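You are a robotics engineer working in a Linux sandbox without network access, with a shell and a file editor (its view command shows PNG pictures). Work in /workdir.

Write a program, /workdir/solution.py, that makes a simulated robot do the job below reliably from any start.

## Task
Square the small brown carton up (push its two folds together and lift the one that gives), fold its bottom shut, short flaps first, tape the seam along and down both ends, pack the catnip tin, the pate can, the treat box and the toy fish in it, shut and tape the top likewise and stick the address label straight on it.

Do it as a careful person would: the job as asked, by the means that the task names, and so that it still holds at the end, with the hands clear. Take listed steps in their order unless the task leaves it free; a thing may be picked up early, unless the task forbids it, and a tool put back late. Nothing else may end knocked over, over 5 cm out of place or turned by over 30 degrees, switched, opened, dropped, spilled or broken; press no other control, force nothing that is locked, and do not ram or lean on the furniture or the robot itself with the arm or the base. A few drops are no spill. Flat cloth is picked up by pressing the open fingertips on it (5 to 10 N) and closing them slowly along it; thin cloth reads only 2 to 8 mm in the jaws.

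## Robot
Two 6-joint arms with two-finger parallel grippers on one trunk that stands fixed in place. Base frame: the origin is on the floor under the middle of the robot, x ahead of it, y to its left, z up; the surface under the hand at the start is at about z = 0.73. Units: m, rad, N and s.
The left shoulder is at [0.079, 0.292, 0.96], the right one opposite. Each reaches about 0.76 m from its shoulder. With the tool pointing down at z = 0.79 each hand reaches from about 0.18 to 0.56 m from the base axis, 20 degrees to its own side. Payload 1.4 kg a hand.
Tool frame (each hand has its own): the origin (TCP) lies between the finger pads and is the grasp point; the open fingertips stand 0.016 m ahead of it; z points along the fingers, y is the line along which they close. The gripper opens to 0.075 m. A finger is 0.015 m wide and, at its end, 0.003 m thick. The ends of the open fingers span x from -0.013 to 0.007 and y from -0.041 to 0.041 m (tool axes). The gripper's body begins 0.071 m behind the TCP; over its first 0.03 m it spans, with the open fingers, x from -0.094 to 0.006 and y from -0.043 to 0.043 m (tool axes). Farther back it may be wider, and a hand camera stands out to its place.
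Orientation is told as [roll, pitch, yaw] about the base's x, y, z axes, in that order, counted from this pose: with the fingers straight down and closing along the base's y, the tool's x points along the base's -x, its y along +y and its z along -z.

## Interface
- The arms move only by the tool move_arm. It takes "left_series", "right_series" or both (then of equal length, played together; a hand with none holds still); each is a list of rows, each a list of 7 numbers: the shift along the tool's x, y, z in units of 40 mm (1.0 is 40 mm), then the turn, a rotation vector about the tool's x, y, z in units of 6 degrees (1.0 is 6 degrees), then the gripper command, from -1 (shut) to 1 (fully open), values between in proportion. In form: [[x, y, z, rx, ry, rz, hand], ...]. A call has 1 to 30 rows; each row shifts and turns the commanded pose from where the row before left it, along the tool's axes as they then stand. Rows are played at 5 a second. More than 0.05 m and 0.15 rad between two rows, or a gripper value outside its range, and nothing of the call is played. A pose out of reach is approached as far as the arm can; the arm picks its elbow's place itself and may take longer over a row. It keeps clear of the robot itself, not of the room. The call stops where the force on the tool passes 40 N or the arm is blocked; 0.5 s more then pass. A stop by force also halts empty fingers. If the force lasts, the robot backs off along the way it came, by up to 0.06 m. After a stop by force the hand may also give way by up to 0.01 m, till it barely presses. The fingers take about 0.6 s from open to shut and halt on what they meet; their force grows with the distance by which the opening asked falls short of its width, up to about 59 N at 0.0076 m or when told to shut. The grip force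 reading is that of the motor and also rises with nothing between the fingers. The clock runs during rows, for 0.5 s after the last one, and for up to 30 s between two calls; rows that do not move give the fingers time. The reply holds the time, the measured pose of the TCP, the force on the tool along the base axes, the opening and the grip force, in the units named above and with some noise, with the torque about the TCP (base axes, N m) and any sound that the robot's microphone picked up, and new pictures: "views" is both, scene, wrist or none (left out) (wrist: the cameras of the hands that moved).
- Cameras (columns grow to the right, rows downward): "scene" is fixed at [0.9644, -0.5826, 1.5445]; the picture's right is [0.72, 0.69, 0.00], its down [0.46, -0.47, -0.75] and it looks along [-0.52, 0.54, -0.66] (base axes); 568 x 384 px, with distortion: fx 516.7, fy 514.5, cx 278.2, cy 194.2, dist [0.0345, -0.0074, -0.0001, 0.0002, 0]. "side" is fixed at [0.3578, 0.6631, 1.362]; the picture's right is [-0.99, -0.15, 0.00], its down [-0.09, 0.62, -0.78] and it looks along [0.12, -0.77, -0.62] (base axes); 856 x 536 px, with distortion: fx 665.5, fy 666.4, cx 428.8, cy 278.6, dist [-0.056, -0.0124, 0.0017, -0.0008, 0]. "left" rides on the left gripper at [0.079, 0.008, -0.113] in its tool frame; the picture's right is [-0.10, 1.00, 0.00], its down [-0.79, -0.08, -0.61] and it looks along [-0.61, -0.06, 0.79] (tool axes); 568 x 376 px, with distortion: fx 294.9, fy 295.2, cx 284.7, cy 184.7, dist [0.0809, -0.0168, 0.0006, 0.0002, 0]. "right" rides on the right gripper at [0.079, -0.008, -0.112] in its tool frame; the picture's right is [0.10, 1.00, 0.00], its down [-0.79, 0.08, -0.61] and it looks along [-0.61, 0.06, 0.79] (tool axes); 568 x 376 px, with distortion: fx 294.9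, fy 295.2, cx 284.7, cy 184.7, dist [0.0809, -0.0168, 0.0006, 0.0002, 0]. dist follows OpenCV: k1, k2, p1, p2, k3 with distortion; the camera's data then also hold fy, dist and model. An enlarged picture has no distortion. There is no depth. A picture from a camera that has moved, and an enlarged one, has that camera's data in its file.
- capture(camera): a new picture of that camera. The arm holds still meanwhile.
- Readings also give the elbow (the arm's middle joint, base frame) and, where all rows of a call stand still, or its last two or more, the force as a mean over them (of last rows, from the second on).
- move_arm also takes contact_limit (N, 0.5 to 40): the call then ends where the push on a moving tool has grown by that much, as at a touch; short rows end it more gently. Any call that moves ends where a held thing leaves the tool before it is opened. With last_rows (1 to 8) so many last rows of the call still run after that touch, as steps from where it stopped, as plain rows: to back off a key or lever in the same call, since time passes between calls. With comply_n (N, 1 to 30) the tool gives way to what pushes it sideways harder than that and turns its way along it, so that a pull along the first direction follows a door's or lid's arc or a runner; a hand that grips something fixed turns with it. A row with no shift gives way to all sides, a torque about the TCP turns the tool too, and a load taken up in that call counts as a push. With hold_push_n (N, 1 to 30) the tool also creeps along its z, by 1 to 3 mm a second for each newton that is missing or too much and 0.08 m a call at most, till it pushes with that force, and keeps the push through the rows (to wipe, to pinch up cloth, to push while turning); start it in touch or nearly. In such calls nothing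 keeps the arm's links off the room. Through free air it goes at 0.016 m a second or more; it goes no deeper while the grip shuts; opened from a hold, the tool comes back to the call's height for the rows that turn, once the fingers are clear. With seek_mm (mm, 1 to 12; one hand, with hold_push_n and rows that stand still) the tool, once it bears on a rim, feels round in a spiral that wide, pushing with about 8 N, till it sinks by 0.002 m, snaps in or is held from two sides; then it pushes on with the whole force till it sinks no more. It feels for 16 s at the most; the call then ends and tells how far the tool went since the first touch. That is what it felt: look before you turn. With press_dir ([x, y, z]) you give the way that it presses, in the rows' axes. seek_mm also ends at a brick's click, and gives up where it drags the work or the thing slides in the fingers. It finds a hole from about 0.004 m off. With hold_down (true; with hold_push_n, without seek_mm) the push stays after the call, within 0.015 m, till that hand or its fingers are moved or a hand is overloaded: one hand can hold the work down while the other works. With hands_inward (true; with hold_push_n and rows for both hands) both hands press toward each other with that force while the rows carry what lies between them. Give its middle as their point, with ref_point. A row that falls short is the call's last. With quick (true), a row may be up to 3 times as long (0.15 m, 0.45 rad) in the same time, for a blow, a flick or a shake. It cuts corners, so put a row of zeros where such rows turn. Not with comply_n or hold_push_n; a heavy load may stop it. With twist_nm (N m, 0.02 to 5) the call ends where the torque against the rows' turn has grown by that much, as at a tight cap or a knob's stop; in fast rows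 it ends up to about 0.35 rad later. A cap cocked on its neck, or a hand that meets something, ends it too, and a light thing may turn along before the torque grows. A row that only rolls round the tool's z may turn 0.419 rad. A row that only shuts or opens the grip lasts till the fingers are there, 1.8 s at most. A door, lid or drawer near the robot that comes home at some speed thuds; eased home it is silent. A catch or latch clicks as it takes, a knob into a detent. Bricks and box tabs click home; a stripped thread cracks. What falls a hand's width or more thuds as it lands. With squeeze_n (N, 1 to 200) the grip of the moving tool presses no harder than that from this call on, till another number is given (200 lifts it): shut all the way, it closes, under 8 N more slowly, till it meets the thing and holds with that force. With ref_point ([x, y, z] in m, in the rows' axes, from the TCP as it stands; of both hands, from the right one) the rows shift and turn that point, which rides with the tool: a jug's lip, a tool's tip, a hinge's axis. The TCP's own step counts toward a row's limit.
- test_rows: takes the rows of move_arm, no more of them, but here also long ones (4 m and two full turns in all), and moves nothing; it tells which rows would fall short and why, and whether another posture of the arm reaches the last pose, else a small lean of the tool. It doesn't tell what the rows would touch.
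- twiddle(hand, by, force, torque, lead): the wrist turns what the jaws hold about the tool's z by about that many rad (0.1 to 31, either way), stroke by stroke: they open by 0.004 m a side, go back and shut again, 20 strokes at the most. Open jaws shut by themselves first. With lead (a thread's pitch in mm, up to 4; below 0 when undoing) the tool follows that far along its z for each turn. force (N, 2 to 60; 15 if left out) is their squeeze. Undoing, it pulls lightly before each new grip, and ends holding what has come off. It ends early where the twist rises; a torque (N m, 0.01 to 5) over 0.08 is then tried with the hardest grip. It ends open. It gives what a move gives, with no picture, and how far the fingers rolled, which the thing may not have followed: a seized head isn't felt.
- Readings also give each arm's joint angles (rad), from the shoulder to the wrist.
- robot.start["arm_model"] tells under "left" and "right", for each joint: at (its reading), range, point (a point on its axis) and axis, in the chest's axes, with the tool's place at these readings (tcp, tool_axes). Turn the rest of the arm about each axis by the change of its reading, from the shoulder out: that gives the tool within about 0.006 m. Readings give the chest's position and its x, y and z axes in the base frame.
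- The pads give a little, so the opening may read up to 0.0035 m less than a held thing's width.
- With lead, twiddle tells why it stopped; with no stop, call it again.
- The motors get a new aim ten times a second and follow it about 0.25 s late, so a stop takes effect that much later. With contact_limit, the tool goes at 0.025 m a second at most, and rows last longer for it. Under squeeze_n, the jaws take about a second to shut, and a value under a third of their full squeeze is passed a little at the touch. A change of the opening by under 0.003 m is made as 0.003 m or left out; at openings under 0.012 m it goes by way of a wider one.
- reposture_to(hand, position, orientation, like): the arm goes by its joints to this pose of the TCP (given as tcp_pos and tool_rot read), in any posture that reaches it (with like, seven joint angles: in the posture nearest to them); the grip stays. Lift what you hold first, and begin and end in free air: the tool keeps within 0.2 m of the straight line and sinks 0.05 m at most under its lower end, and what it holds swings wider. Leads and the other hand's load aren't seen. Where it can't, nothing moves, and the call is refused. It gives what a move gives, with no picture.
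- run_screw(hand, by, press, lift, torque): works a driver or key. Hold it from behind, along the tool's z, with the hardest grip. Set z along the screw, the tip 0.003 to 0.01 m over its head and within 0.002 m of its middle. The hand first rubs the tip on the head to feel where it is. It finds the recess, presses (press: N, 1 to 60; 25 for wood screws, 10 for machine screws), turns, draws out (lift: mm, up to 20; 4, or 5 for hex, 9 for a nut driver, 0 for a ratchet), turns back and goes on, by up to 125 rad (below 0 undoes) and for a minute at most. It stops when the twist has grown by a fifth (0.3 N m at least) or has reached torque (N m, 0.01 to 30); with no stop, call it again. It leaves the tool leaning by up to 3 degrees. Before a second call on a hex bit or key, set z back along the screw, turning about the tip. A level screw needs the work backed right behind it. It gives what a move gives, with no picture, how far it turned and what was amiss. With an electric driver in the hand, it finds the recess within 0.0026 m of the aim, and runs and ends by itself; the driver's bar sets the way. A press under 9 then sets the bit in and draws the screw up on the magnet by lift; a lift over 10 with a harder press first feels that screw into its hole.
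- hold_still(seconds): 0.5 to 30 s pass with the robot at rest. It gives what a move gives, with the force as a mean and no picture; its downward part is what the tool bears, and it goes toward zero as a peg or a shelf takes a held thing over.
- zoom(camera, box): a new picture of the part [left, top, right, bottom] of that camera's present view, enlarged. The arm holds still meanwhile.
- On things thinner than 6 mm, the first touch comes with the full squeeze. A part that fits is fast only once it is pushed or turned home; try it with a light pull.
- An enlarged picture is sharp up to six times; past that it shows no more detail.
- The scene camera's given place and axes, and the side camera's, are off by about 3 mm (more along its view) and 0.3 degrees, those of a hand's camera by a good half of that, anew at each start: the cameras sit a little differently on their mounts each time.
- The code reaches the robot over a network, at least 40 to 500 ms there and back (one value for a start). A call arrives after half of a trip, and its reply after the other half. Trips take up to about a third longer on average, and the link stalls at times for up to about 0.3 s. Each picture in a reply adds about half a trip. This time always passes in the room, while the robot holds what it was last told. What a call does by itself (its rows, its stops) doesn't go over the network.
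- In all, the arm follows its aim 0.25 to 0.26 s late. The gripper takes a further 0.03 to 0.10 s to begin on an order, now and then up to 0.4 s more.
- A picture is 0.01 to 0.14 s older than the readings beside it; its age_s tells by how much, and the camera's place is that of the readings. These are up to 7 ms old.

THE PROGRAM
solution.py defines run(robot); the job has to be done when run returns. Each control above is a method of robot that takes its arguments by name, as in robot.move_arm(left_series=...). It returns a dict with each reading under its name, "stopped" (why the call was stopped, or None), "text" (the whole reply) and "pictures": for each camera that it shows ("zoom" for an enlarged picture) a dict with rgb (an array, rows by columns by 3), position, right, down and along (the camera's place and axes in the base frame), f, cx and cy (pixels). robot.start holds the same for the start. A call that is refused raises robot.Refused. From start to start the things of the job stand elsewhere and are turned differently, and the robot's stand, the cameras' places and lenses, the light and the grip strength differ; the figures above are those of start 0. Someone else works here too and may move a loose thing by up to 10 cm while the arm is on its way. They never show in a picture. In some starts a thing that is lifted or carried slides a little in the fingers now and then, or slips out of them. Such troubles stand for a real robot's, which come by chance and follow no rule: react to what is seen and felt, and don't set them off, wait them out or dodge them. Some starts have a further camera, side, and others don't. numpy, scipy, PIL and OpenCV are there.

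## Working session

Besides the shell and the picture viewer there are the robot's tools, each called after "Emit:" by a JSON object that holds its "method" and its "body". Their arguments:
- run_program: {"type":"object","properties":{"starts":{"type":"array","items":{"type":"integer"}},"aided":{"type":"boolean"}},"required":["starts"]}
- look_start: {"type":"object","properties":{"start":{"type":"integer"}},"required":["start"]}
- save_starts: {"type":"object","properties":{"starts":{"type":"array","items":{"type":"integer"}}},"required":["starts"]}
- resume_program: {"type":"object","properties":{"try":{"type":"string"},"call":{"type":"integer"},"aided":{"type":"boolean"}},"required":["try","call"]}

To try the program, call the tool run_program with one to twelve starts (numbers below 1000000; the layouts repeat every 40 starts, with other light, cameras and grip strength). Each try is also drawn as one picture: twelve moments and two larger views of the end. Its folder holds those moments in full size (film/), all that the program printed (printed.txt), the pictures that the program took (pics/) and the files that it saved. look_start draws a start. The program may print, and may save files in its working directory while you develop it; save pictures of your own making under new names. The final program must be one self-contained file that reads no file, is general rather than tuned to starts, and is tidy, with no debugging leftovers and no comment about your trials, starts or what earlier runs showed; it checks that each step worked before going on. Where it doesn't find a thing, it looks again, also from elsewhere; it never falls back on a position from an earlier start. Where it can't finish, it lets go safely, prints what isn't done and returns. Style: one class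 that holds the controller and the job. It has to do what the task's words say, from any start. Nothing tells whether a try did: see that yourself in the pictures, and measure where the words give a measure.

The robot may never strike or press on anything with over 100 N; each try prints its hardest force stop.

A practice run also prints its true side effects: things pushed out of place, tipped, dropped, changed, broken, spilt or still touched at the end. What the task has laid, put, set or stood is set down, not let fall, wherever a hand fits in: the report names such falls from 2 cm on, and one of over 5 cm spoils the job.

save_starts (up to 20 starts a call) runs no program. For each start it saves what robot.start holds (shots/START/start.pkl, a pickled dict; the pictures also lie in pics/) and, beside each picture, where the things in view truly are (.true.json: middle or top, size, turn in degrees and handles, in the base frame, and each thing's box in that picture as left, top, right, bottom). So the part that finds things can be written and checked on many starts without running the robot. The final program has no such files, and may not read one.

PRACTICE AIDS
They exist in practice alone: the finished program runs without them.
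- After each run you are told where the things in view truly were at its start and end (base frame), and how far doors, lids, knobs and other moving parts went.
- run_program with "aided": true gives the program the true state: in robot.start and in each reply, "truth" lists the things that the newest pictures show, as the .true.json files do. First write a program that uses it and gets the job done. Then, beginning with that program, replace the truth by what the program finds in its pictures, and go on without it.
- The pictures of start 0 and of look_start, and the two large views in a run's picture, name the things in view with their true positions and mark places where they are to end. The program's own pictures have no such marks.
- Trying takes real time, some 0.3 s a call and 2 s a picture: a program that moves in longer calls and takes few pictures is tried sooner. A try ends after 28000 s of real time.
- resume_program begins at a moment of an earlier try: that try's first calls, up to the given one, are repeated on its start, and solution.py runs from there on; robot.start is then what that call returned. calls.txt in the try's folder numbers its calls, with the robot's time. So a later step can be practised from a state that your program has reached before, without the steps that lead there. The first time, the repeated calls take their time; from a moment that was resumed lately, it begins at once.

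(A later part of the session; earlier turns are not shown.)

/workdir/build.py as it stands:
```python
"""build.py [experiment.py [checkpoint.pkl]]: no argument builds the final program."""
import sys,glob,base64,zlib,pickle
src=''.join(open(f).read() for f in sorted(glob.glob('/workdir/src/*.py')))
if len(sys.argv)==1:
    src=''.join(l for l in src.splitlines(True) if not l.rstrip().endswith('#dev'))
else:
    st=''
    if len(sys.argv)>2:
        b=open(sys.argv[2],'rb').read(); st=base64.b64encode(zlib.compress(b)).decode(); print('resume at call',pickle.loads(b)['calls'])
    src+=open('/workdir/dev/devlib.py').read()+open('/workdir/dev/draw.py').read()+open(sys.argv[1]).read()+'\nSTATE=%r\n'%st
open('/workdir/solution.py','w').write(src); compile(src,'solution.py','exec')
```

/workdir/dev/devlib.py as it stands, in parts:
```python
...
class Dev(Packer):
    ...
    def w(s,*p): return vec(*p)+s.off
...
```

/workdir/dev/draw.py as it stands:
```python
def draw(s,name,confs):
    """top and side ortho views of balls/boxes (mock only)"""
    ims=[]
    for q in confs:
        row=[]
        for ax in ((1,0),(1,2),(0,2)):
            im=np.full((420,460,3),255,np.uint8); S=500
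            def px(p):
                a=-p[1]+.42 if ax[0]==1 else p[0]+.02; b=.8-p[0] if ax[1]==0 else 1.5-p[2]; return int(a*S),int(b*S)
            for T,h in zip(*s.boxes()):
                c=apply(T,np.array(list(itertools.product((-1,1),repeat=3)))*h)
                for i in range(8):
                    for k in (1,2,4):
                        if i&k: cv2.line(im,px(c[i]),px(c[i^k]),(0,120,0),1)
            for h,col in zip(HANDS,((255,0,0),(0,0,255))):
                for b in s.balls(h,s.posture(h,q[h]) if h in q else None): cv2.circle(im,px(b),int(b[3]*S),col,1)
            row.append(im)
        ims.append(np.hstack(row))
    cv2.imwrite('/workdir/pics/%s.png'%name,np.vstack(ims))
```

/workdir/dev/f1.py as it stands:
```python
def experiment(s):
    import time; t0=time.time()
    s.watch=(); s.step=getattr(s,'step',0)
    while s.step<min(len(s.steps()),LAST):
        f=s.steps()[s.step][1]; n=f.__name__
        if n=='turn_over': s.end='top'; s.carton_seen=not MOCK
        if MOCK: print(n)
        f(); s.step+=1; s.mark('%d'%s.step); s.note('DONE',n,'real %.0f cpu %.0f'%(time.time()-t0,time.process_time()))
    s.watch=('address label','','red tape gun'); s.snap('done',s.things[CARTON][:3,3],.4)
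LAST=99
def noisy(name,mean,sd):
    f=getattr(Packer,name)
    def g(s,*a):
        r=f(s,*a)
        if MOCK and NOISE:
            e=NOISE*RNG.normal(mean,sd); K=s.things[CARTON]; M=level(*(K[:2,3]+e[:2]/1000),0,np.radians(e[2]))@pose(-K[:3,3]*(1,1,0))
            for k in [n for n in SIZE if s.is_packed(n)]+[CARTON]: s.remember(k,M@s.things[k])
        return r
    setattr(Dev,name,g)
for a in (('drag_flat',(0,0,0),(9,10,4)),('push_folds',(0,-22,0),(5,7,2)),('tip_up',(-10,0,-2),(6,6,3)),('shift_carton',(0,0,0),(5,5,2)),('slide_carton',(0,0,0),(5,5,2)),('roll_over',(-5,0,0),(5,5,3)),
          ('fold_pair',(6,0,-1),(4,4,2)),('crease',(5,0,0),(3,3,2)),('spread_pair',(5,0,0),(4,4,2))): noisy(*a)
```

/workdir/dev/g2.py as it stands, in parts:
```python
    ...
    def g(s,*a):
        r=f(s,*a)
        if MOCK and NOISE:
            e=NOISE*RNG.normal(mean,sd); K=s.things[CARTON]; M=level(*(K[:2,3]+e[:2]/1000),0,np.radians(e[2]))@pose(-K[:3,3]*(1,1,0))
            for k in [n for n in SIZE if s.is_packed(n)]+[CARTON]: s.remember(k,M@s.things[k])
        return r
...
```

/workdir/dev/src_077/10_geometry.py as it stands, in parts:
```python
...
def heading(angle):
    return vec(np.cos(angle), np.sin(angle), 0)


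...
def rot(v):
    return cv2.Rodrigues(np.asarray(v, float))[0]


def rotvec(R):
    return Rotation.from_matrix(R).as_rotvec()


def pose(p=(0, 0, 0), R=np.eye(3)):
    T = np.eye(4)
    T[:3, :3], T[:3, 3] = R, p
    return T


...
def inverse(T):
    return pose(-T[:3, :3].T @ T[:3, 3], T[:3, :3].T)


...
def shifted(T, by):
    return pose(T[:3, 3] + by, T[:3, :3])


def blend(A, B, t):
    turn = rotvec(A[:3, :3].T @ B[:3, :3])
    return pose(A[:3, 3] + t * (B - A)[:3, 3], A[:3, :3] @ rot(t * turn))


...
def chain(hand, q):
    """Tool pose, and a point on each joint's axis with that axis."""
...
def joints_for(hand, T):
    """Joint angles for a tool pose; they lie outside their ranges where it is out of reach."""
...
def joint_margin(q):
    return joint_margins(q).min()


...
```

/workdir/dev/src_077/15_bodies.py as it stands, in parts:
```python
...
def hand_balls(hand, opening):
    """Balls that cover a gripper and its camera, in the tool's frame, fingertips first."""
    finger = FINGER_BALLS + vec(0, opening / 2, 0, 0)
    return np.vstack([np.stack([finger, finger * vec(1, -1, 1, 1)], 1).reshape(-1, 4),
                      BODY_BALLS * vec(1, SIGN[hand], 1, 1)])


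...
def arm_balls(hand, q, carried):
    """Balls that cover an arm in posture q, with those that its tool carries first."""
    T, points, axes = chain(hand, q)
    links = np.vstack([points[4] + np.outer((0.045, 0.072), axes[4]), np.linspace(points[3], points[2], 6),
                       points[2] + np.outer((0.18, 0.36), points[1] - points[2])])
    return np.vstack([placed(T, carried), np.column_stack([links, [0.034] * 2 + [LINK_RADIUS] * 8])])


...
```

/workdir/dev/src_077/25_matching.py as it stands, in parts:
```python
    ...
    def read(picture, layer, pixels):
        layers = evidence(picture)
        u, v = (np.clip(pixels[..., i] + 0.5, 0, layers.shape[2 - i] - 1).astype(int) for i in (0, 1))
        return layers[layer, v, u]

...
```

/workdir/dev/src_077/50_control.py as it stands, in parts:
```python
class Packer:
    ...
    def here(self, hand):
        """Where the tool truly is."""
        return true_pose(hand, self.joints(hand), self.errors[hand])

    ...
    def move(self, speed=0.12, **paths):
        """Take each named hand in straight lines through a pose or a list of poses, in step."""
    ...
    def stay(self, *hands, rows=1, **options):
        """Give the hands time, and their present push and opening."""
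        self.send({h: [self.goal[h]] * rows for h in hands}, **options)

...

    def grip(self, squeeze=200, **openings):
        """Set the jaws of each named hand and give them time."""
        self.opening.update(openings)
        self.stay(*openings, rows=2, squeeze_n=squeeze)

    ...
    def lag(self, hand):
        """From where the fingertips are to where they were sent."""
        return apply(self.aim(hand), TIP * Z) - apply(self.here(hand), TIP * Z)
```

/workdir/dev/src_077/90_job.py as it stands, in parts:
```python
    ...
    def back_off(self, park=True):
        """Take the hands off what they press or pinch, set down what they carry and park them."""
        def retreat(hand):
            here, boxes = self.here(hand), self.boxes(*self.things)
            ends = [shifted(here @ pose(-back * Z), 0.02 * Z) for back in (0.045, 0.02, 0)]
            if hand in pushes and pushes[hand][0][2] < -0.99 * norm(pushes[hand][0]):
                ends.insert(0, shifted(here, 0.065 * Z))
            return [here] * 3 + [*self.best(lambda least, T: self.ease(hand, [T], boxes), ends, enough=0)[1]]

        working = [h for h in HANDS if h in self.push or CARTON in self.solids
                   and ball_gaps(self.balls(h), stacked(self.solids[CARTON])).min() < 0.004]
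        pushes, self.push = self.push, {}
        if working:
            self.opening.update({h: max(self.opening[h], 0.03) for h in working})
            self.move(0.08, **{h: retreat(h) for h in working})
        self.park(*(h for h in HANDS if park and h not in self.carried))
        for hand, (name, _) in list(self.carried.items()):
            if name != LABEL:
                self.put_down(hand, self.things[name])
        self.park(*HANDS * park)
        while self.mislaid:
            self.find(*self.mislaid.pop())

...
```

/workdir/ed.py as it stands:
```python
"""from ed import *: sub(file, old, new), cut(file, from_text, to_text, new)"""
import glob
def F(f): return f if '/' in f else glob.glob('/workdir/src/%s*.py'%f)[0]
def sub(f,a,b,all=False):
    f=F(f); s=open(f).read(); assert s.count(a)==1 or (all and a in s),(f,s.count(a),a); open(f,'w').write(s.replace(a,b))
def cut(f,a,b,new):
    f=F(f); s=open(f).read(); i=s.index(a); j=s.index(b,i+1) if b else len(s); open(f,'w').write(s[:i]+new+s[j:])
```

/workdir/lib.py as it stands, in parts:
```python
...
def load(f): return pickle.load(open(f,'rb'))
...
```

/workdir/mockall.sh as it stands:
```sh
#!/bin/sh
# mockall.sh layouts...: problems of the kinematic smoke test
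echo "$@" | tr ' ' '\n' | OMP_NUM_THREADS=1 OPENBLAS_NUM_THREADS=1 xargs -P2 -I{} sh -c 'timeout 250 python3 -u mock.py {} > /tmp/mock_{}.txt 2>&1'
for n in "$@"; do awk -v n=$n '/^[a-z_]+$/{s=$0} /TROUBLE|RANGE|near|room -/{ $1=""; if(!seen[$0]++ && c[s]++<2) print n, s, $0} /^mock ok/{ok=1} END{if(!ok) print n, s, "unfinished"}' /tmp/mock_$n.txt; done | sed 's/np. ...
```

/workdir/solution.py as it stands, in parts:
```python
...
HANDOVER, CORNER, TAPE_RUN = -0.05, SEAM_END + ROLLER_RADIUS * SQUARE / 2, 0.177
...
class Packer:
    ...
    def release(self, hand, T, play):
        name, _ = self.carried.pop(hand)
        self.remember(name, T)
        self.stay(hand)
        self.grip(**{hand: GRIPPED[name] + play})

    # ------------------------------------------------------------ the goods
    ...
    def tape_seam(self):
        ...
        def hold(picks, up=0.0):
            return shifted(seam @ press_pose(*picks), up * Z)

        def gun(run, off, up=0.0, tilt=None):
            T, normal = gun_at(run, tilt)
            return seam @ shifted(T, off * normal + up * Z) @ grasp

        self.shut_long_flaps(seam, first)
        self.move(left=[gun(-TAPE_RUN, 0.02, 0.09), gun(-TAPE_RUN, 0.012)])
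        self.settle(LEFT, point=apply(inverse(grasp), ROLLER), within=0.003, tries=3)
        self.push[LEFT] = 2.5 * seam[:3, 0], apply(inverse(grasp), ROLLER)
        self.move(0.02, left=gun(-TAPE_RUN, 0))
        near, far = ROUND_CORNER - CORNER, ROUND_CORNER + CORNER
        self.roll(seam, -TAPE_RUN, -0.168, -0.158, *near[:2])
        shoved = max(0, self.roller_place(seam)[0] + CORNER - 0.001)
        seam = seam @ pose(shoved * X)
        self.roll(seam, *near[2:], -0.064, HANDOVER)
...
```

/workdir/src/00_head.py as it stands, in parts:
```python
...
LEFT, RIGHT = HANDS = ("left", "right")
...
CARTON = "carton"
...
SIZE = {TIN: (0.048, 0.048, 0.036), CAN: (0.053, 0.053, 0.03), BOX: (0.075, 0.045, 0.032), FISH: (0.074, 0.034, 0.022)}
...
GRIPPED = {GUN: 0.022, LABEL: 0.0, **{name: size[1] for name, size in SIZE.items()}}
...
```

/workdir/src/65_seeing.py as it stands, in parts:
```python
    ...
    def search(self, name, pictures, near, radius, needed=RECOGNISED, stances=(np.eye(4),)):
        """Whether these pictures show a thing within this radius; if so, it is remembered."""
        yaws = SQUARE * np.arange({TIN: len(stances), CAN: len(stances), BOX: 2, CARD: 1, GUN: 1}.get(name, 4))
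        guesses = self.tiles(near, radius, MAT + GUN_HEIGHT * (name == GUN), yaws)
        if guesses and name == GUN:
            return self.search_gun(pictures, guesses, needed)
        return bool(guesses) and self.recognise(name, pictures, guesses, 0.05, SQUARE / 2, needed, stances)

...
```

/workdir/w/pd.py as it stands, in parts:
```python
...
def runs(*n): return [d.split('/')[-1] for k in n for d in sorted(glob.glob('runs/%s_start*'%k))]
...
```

```bash
cd /workdir && grep -n "def " src/75_carton.py && sed -n '/def slide_carton/,/^    def [a-z_]*(self/p' src/75_carton.py && cat w/n6.py && cat src/55_planning.py
```

```text
4:    def spots(self, near):
8:    def room_gauge(self, shear, *ends):
16:        def gap(K):
22:    def next_stop(self, target, room, detours=True):
24:        def is_free(*stops):
34:    def bring_carton(self, rate, near, yaws):
41:        def at(spot, yaw):
44:        def rating(K, least=-np.inf):
47:        def rate_place(least, detours, spot, yaw):
55:        def is_there():
62:        def carry():
72:    def squaring_plan(self, K, least=-np.inf):
77:            def rate(least, skew):
87:    def squaring_ease(self, K, least):
97:    def drag_flat(self, target):
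104:        def moved(by, angle, part=1):
107:        def hold(hand, spot, motion):
116:        def berth(both, motion):
119:        def holds(by, angle):
153:    def push_folds(self):
160:        def at(shear, back=0.0, up=0.0):
163:        def press(force, shear, down=0.0):
169:        def check(limit):
172:        def landing(back, up):
199:        def lean(shear, force):
213:    def square_up(self):
218:    def tipping_plan(self, K, shear, least=-np.inf, unchecked=1):
229:        def motions(spot, sliding):
234:        def plan(motion, first, last, skew, flip):
254:    def tip_up(self):
256:        def tipping_ease(K, least):
279:    def pinch(self, *hands):
283:    def clamp(self, ways):
295:    def slide_carton(self, target):
303:        def plan(hand, *style):
320:    def roll_over(self):
333:        def motion(spot, angle, part, up):
337:        def plan(hand, spot, tilt, swing, lean):
342:        def rate(least, spot):
367:    def stand_up(self):
372:    def turn_over(self):
377:    def carton_frame(self, toward):
384:    def shift_carton(self, target):
388:        def plan(part, skew, hand, index, flip):
411:    def hinges(self, K, pair):
417:    def flap_of(self, K, hand, pair):
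421:    def straddling_plan(self, K, hand, pair, angles, least=-np.inf):
427:        def plan(flip, skew):
436:    def straddle_flap(self, hand, pair, angles=()):
444:    def spread_pair(self, pair):
457:    def fold_pair(self, pair):
467:        def normal(hand, a):
470:        def at(hand, a, tilt, lean, gap=0.002):
475:        def above(hand, a, *style):
478:        def pad(hand):
481:        def astride(hand, _, lean):
485:        def fold(*hands, holder=None):
510:        def plan(hand, *style):
546:    def crease_pose(self, K, hand, opening, up, lean=0.3, tilt=0.1):
550:    def crease(self):
557:        def at(opening, up):
577:    def creasing_ease(self, K, least):
582:    def fold_short_flaps(self):
584:        def are_down(angle):
587:        def fold():
595:    def fold_long_flaps(self):
596:        def fold():
    def slide_carton(self, target):
        """Clamp the lying or closed carton near the upper edges of two opposite walls and slide it toward `target`."""
        K = self.things[CARTON]
        pair = LONG if abs(self.solids[CARTON][LONG][0][1, 1]) > 0.42 else SHORT
        target = blend(K, target, 0.55 / max(0.55, apart(K, target)[1]))
        motion, moved = target @ inverse(K), [CARTON, *filter(self.is_packed, SIZE)]
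        self.note("pick", "slide", K[:2, 3], round(np.degrees(yaw_of(K))), "to", target[:2, 3], round(np.degrees(yaw_of(target))))  #dev

        def plan(hand, *style):
            wall, half = max(self.solids[CARTON][pair:4:2], key=lambda panel: SIGN[hand] * panel[0][1, 1])
            point, outward = apply(wall, wall[2, :3].round() * (half - 0.018)), unit(wall[:3, 1] * (1, 1, 0))
            poses = [pad_on(hand, point + out * outward + up * Z, SIGN[hand] * outward, *style, FULL_OPENING)
                     for out, up in ((0.017, 0.048), (0.013, 0), (0.002, 0))]
            return poses + [motion @ T for T in poses[::-1]]

        self.opening = dict.fromkeys(HANDS, FULL_OPENING)
        styles = (0.75, 0.85, 0.6, 0.45), (0.2, 0.5, 0, -0.2, 0.8, 1.1)
        ways = {h: plan(h, *self.pick(h, lambda *p: plan(h, *p), *styles, but=moved, enough=0.5)) for h in HANDS}
        self.clamp(ways)
        self.remember(CARTON, target)
        self.move(0.05, **{h: way[3] for h, way in ways.items()})
        self.snap("slid", target[:3, 3] + .05 * Z, .7, ("scene",)); self.err("slid", *HANDS)  #dev
        self.push.clear()
        self.move(0.06, **{h: way[4:] for h, way in ways.items()})

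    def roll_over(self):
from w.pd import *
import re
O=[]
for run in runs('071','073','075','077','078'):
    N=open('runs/%s/notes.txt'%run).read().split('\n'); L={e['n']:e for e in load('runs/%s/log.pkl'%run)}; yaw=None
    for i,l in enumerate(N):
        m=re.search(r'see carton.*yaw (\S+)',l)
        if m: yaw=int(m[1])
        if 'pick tape' in l:
            seg=list(itertools.takewhile(lambda x:'see carton' not in x,N[i+1:]))
            sh=[int(x[1:].split()[0]) for x in seg if ' shut right' in x]
            if not sh: continue
            n=next((k for k in range(sh[-1],sh[-1]+5) if k in L and 'left' in L[k]['moved']),None)
            if n is None: continue
            e=L[n]; p=L[max(k for k in L if k<n)]
            qr=e['goal'][RIGHT]; T1=chain(LEFT,e['goal'][LEFT])[0]; T0=chain(LEFT,p['goal'][LEFT])[0]; Tm=shifted(T1,.09*Z-.008*heading(np.radians(yaw)))
            B=arm_balls(RIGHT,qr,hand_balls(RIGHT,.075)); out=[]
            for T in (blend(T0,Tm,.5),Tm,blend(Tm,T1,.5),T1):
                A=arm_balls(LEFT,joints_for(LEFT,T),hand_balls(LEFT,.022)); G=norm(A[:,None,:3]-B[None,:,:3],axis=2)-A[:,None,3]-B[None,:,3]
                out.append((round(G.min()*1000),*map(int,np.unravel_index(G.argmin(),G.shape))))
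            O.append((out[1][0],out,yaw,l.split('tape')[1][:24],run,'MEET'*('meet the other' in e['r']['text'])))
print(len(O),HAND_BALLS,LINK_BALLS)
for k,o in enumerate(sorted(O)):
    if k<16 or o[-1] or k%12==0: print(*o[1:])

    # ------------------------------------------------------------ choosing poses and ways

    def posture(self, hand, T):
        """Joint angles for a pose, good enough for planning. Near full stretch they have to be exact."""
        errors = self.errors[hand]
        q = joints_for(hand, shifted(T, -errors[6:9] - errors[12:15])) - errors[:6]
        return self.solve(hand, T) if q[2] < 1.1 and joint_margin(q) > 0 else q

    def held_balls(self, hand):
        if hand not in self.carried:
            return np.zeros((0, 4))
        name, grasp = self.carried[hand]
        if name in HELD_BALLS:
            return placed(inverse(grasp), HELD_BALLS[name])
        middle, half = PARTS[name][0]
        return placed(inverse(grasp), outline(2 * half[0], 2 * half[1], middle[2] - half[2]))

    def balls(self, hand, q=None):
        errors = self.errors[hand]
        opening = GRIPPED[self.carried[hand][0]] if hand in self.carried else self.opening[hand]
        carried = np.vstack([hand_balls(hand, opening), self.held_balls(hand)])
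        balls = arm_balls(hand, (self.goal[hand] if q is None else q) + errors[:6], carried)
        return balls + np.r_[errors[6:9] + errors[12:15], 0]

    def boxes(self, *but, also=()):
        """Everything that is in the way, the table first."""
        return stacked([box for name, boxes in self.solids.items() if name not in but for box in boxes] + list(also))

    def ease(self, hand, poses, boxes, arms=(), least=-np.inf):
        """1 where the joints and the arm have all the room they need in these poses, under 0 where they have none.

        The fingertips and what they hold may touch the table. The reckoning is cut short once it is under `least`.
        """
        postures = [self.posture(hand, T) for T in poses]
        offsets = self.errors[hand][:6] * (0, 0, 0, 1, 1, 1)
        ease = min(1, min(joint_margin(q + offset) for q in postures for offset in (0, offsets)) / EASY_MARGIN)
        for q in postures:
            if ease <= least:
                break
            balls = self.balls(hand, q)
            gaps = ball_gaps(balls, boxes)
            gaps[0, :12] += np.repeat((1, 0.018, 0.008), 4)
            gaps[0, HAND_BALLS:-LINK_BALLS] = 1
            ease = min(ease, min([gaps.min()] + [gap_between(balls, arm) for arm in arms]) / EASY_GAP)
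        return ease

    @staticmethod
    def best(rate, *choices, enough=0.97):
        """The best rating and the picks that give it, one from each list; the first that are good `enough` will do."""
        top, chosen = -np.inf, None
        for picks in itertools.product(*choices):
            rating = rate(top + 0.02, *picks)
            if rating > top + 0.02:
                top, chosen = rating, picks
            if top >= enough:
                break
        return top, chosen

    def pick(self, hand, plan, *choices, but=(), also=(), enough=0.97):
        """The choices for which `plan` gives the easiest poses."""
        boxes = self.boxes(*but, also=also)
        ease, picks = self.best(lambda least, *p: self.ease(hand, plan(*p), boxes, least=least),
                                *choices, enough=enough)
        self.note("pick", hand, round(ease, 2), picks)  #dev
        require(ease >= 0, f"the {hand} arm has no room for its next move")
        return picks

    def way_room(self, hand, stops, boxes, arm, least):
        """By how much an arm has more room than it needs on its way through these postures."""
        legs = [np.linspace(a, b, 1 + int(abs(b - a) @ JOINT_REACH / 0.015), endpoint=False)
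                for a, b in zip(stops, stops[1:])]
        way = np.vstack(legs + [stops[-1]])

        def gap(q):
            balls = self.balls(hand, q)
            return min(ball_gaps(balls, boxes).min(), gap_between(balls, arm))

        count = np.arange(len(way))
        needs = np.minimum(np.minimum(gap(way[0]) + 0.002 * count, gap(way[-1]) + 0.002 * count[::-1]) - 0.004, 0.025)
        room = np.inf
        for i in np.argsort(count % 4, kind="stable"):
            room = min(room, gap(way[i]) - needs[i])
            if room <= least:
                break
        return room

    def route(self, hand, end):
        """The shortest way of an arm to a posture round whatever is in the way: its spare room, and its stops."""
        begin, boxes, arm = self.goal[hand], self.boxes(), self.balls(OTHER[hand])
        lifts = [lift * vec(0, -1, 0, 0, 0, 0) for lift in (0, 0.15, 0.3, 0.5, 0.8)]
        detours = np.random.default_rng(0).normal(vec(0, -0.3, 0, 0, 0, 0), 0.4, (200, 6))
        ways = [[begin + a, end + b] for a in lifts for b in lifts] + [[(begin + end) / 2 + d] for d in detours[:100]]
        ways += [[begin + a / 2, end + b / 2] for a, b in zip(detours, detours[::-1])]
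        ways = [np.array([begin, *np.clip(way, JOINT_LOW, JOINT_HIGH), end]) for way in ways]
        ways = [stops for stops in ways if min(map(joint_margin, stops[1:-1])) > -0.01]
        most, chosen = -np.inf, None
        for stops in sorted(ways, key=lambda stops: norm(np.diff(stops, axis=0) * JOINT_REACH, axis=1).sum()):
            room = self.way_room(hand, stops, boxes, arm, most)
            if room > most:
                most, chosen = room, stops
            if most >= 0:
                break
        return most, chosen

    def travel(self, hand, end):
        room, stops = self.route(hand, end)
        if room < 0: self.note("travel", hand, "room", room)  #dev
        require(room > -0.02, f"the {hand} arm finds no free way")
        legs = [np.linspace(a, b, 2 + int(abs(b - a).max() / 0.1))[1:] for a, b in zip(stops, stops[1:])]
        self.send({hand: np.vstack(legs)})

    def reach(self, hand, T, within=0.004):
        self.travel(hand, self.solve(hand, T))
        self.settle(hand, within=within, tries=3)

    def park(self, *hands):
        """Take arms out of the way; one that is boxed in by the other goes second."""
        away = [hand for hand in hands if not np.allclose(self.goal[hand], PARKED * MIRROR[hand])]
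        if len(away) == 2 and self.route(away[0], PARKED * MIRROR[away[0]])[0] < 0:
            away.sort(key=lambda hand: -self.route(hand, PARKED * MIRROR[hand])[0])
        for hand in away:
            self.travel(hand, PARKED * MIRROR[hand])
```

```bash
cd /workdir && cp -r src dev/src_078 && python3 - <<'E'
from ed import *
sub('50','''    def grip(self, squeeze=200, **openings):''','''    def relax(self, *hands):
        """Stop straining against what holds the hands back, so that they do not leap when they let go."""
        if max(norm(self.lag(hand)) for hand in hands) > 0.008:
            self.trim.update({hand: np.zeros(6) for hand in hands})
            self.move(0.08, **{hand: self.here(hand) for hand in hands})

    def grip(self, squeeze=200, **openings):''')
sub('70','''        self.stay(hand)
        self.grip(**{hand: GRIPPED[name] + play})''','''        self.stay(hand)
        self.relax(hand)
        self.grip(**{hand: GRIPPED[name] + play})''')
sub('90','''        if working:
''','''        if working:
            self.relax(*working)
''')
sub('75','''        """Clamp the lying or closed carton near the upper edges of two opposite walls and slide it toward `target`."""''',
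'''        """Clamp the lying or closed carton near the upper edges of two opposite walls and slide it toward `target`.

        It rolls on the finger pads, and so turns a little farther than the hands do.
        """''')
sub('75','''        motion, moved = target @ inverse(K), [CARTON, *filter(self.is_packed, SIZE)]
''','''        motion = pose(target[:3, 3], rot(0.78 * rotvec(target[:3, :3] @ K[:3, :3].T))) @ pose(-K[:3, 3])
        moved = [CARTON, *filter(self.is_packed, SIZE)]
''')
E
cat > w/n7.py <<'E'
from w.pd import *
import re
O=[]
alts=[(0,0,.09),(0,.03,.09),(0,.045,.08),(0,.04,.06),(0,0,.06),(-.01,.03,.07),(0,.06,.09),(0,.05,.06)]
for run in runs('071','073','075','077','078'):
    N=open('runs/%s/notes.txt'%run).read().split('\n'); L={e['n']:e for e in load('runs/%s/log.pkl'%run)}; yaw=None
    for i,l in enumerate(N):
        m=re.search(r'see carton.*yaw (\S+)',l)
        if m: yaw=int(m[1])
        if 'pick tape' in l:
            seg=list(itertools.takewhile(lambda x:'see carton' not in x,N[i+1:]))
            sh=[int(x[1:].split()[0]) for x in seg if ' shut right' in x]
            if not sh: continue
            n=next((k for k in range(sh[-1],sh[-1]+5) if k in L and 'left' in L[k]['moved']),None)
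            if n is None: continue
            e=L[n]; p=L[max(k for k in L if k<n)]
            qr=e['goal'][RIGHT]; T1=chain(LEFT,e['goal'][LEFT])[0]; T0=chain(LEFT,p['goal'][LEFT])[0]
            B=arm_balls(RIGHT,qr,hand_balls(RIGHT,.075)); out=[]; jm=[]
            y=np.radians((yaw+90)%180-90)
            for dx,dy,dz in alts:
                Tm=shifted(T1,dz*Z+(dx-.008)*heading(y)+dy*heading(y+np.pi/2)); g=[]; j=[]
                for T in [blend(T0,Tm,s) for s in (.33,.66)]+[blend(Tm,T1,s) for s in (0,.25,.5,.75)]:
                    q=joints_for(LEFT,T); j.append(joint_margin(q))
                    A=arm_balls(LEFT,q,hand_balls(LEFT,.022)); G=norm(A[:,None,:3]-B[None,:,:3],axis=2)-A[:,None,3]-B[None,:,3]; g.append(G.min())
                out.append(round(min(g)*1000)); jm.append(round(min(j),2))
            O.append((out,yaw,run,'MEET'*('meet the other' in e['r']['text']),jm))
print(len(O),alts)
for k,o in enumerate(sorted(O)):
    if k<12 or o[3]: print(*o[:4])
print(np.min([o[0] for o in O],0),np.min([o[4] for o in O],0))
E
./r w/n7.py; sed -n '/^def gun_at/,/^def /p' src/*.py; grep -n "TAPE_RUN\|CORNER\|ARMS_MEET\|TAPING_PLACE" src/00_head.py
```

```text
91 [(0, 0, 0.09), (0, 0.03, 0.09), (0, 0.045, 0.08), (0, 0.04, 0.06), (0, 0, 0.06), (-0.01, 0.03, 0.07), (0, 0.06, 0.09), (0, 0.05, 0.06)]
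[32, 51, 57, 58, 33, 54, 59, 60] 38 077_start101 MEET
[34, 62, 76, 80, 48, 71, 80, 85] 32 078_start98 MEET
[35, 63, 76, 81, 48, 71, 81, 86] 32 078_start98 MEET
[39, 65, 75, 77, 49, 73, 77, 79] 25 073_start91 
[41, 57, 62, 63, 42, 59, 64, 65] 33 078_start101 
[44, 63, 70, 72, 46, 68, 72, 74] 26 078_start98 
[44, 68, 74, 75, 49, 73, 76, 77] 31 071_start146 
[45, 68, 77, 79, 51, 74, 79, 81] 26 075_start98 
[45, 69, 76, 78, 50, 74, 78, 79] 22 073_start91 
[45, 70, 75, 74, 52, 75, 78, 75] 25 073_start74 
[46, 73, 85, 87, 56, 79, 86, 88] 33 075_start78 MEET
[47, 66, 72, 73, 48, 70, 74, 76] 32 071_start84 
[32 51 57 58 33 54 59 60] [0.21 0.19 0.17 0.16 0.19 0.17 0.16 0.15]
def gun_at(run, tilt=None):
    """The gun's pose in the seam's frame once its roller has `run` so far past the middle, and the normal there.

    The handle tilts ahead toward the far end, so that the blade keeps off the tape.
    """
    turn = np.sign(run) * np.clip((abs(run) - SEAM_END) / ROLLER_RADIUS, 0, SQUARE)
    normal = vec(np.sin(turn), 0, np.cos(turn))
    touch = vec(np.clip(run, -SEAM_END, SEAM_END), 0, min(0, SEAM_END + ROLLER_RADIUS * SQUARE - abs(run)))
    R = rot((tilt or np.interp(run, (0, 0.1), (0.1, 0.88))) * Y) @ np.stack([-Z, -X, Y], 1)
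    return pose(touch + ROLLER_RADIUS * normal - R @ ROLLER, R), normal


def run_at(place):
76:TAPING_PLACE = (0.4, 0.05), (0.4, 0.55, 0.28)
77:ARMS_MEET = 0.65  # the carton's yaw at which the arm that tapes would meet the arm that holds
102:HANDOVER, CORNER, TAPE_RUN = -0.05, SEAM_END + ROLLER_RADIUS * SQUARE / 2, 0.177
103:ROUND_CORNER = np.array([-0.03, -0.02, -0.008, 0.008, 0.02, 0.028, 0.04])  # stations, and the roller's forces there
```

```bash
cd /workdir && python3 - <<'E'
from ed import *
sub('80','''        self.move(left=[gun(-TAPE_RUN, 0.02, 0.09), gun(-TAPE_RUN, 0.012)])''',
'''        self.move(left=[shifted(gun(-TAPE_RUN, 0.02, 0.07), 0.04 * seam[:3, 1]), gun(-TAPE_RUN, 0.012)])''')
E
python3 build.py dev/f1.py; time NOISE=1 sh mockall.sh 21 30 7 16; python3 build.py; awk 'length>120' solution.py; wc solution.py; grep -n "#" solution.py | head -80
```

```text
21 tape_end  travel left room -0.006808991114408441
21 tape_end  travel left room -0.007998112159641427
21 stick_label  near {'arms': 0}
30 tape_end  travel left room -0.0035443673613504006
30 tape_end  travel left room -0.0044693100233049
30 stick_label  near {'arms': 1}
7 tape_end  travel left room -0.005983889407422508
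7 tape_end  travel left room -0.009113893524636416
7 stick_label  near {'arms': -1}
16 tape_end  travel left room -0.0064647756114944825
16 tape_end  travel left room -0.005008608309950962
  2599  17044 135821 solution.py
23:# Arm. The joints are azimuth, shoulder, elbow, wrist pitch, wrist yaw and roll.
30:PARKED = np.array([0.32, -0.21, 1.32, 1.33, -0.89, -1.84])  # out of the way, with the camera on the work
33:FRICTION = np.array([0.0058, 0.005, 0.0025, 0.0095, 0.012, 0.011])  # rad of lag with no load
38:TWIST_LIMIT = 0.15  # the readings follow the arm's base error only up to this change of a joint
49:STAND = [((0, 0, 0.78), (0.16, 0.45, 0.085)), ((-0.04, 0, 1.2), (0.03, 0.03, 0.35)),  # boxes: middle and half size
51:SURVEY = np.array([  # postures of the left arm for looking over the bench; the right arm mirrors them
58:# Bench.
62:# Carton.
69:SPRING_BACK, SETTING = 0.59, 6  # a crease keeps this part of the angle at which it is held for so many seconds
72:FOLD_FORCE = (0.21, 0.35, 0.52, 0.79, 1.05, 1.31, 1.57, 1.83), (18, 15, 12, 9, 7, 6, 5, 4)  # by the walls' angle
73:# Where the arms like to have the carton for each step: a spot, and headings of its length.
77:ARMS_MEET = 0.65  # the carton's yaw at which the arm that tapes would meet the arm that holds
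80:# Goods, each in a frame at the middle of its foot with x along its length.
83:# Their places along and across the carton leave the short flaps room to be creased. Then come the way that each
84:# slides up to its neighbour, and the tool's tilt.
91:# Tape gun, in a frame at the middle of its handle with x toward the roller and z along the roll's axis.
99:# The seam's frame lies on the middle of the closed end. The roller's way is counted from there.
103:ROUND_CORNER = np.array([-0.03, -0.02, -0.008, 0.008, 0.02, 0.028, 0.04])  # stations, and the roller's forces there
111:PARTS = {  # boxes that cover a thing: middle and half size
121:# Pictures. A colour's shades are ranges of hue and saturation and a least value, once the mat has its usual tint.
122:# The pale shade that a glossy top takes on under a lamp counts only in part.
138:# ---------------------------------------------------------------- geometry
306:# ---------------------------------------------------------------- kinematics
442:# ---------------------------------------------------------------- bodies
443:# Arms and what they hold are balls (x, y, z, radius); other things are boxes (pose, half size).
509:# ---------------------------------------------------------------- pictures
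611:# ---------------------------------------------------------------- finding things in pictures
612:# A thing's looks are flat convex faces: corners, colour, and how much each side counts as an edge.
863:        self.drift = {h: np.zeros(6) for h in HANDS}  # the way each joint last moved, -1 to 1
865:        self.push = {}  # by hand: a force to exert, and its place in the tool's frame
866:        self.carried = {}  # by hand: a thing's name, and the tool's pose in that thing's frame
873:        self.front, self.side = 0.15, 0.6  # the mat's near and left edges
878:    # ------------------------------------------------------------ where the hands are
903:    # ------------------------------------------------------------ moving
1030:    # ------------------------------------------------------------ choosing poses and ways
1151:    # ------------------------------------------------------------ looking and calibrating
1220:    # ------------------------------------------------------------ seeing where things are
1402:    # ------------------------------------------------------------ carrying things
1466:    # ------------------------------------------------------------ the goods
1646:    # ------------------------------------------------------------ places for the carton
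1713:    # ------------------------------------------------------------ squaring the carton up
1857:    # ------------------------------------------------------------ turning and moving the carton
2043:    # ------------------------------------------------------------ folding the flaps
2227:    # ------------------------------------------------------------ taping
2422:    # ------------------------------------------------------------ the label
2524:    # ------------------------------------------------------------ the job
real	0m53.598s
user	1m40.131s
sys	0m0.312s
```

```bash
cd /workdir && cp solution.py dev/final_079.py && cp -r src dev/src_079
```

```text
(no output)
```

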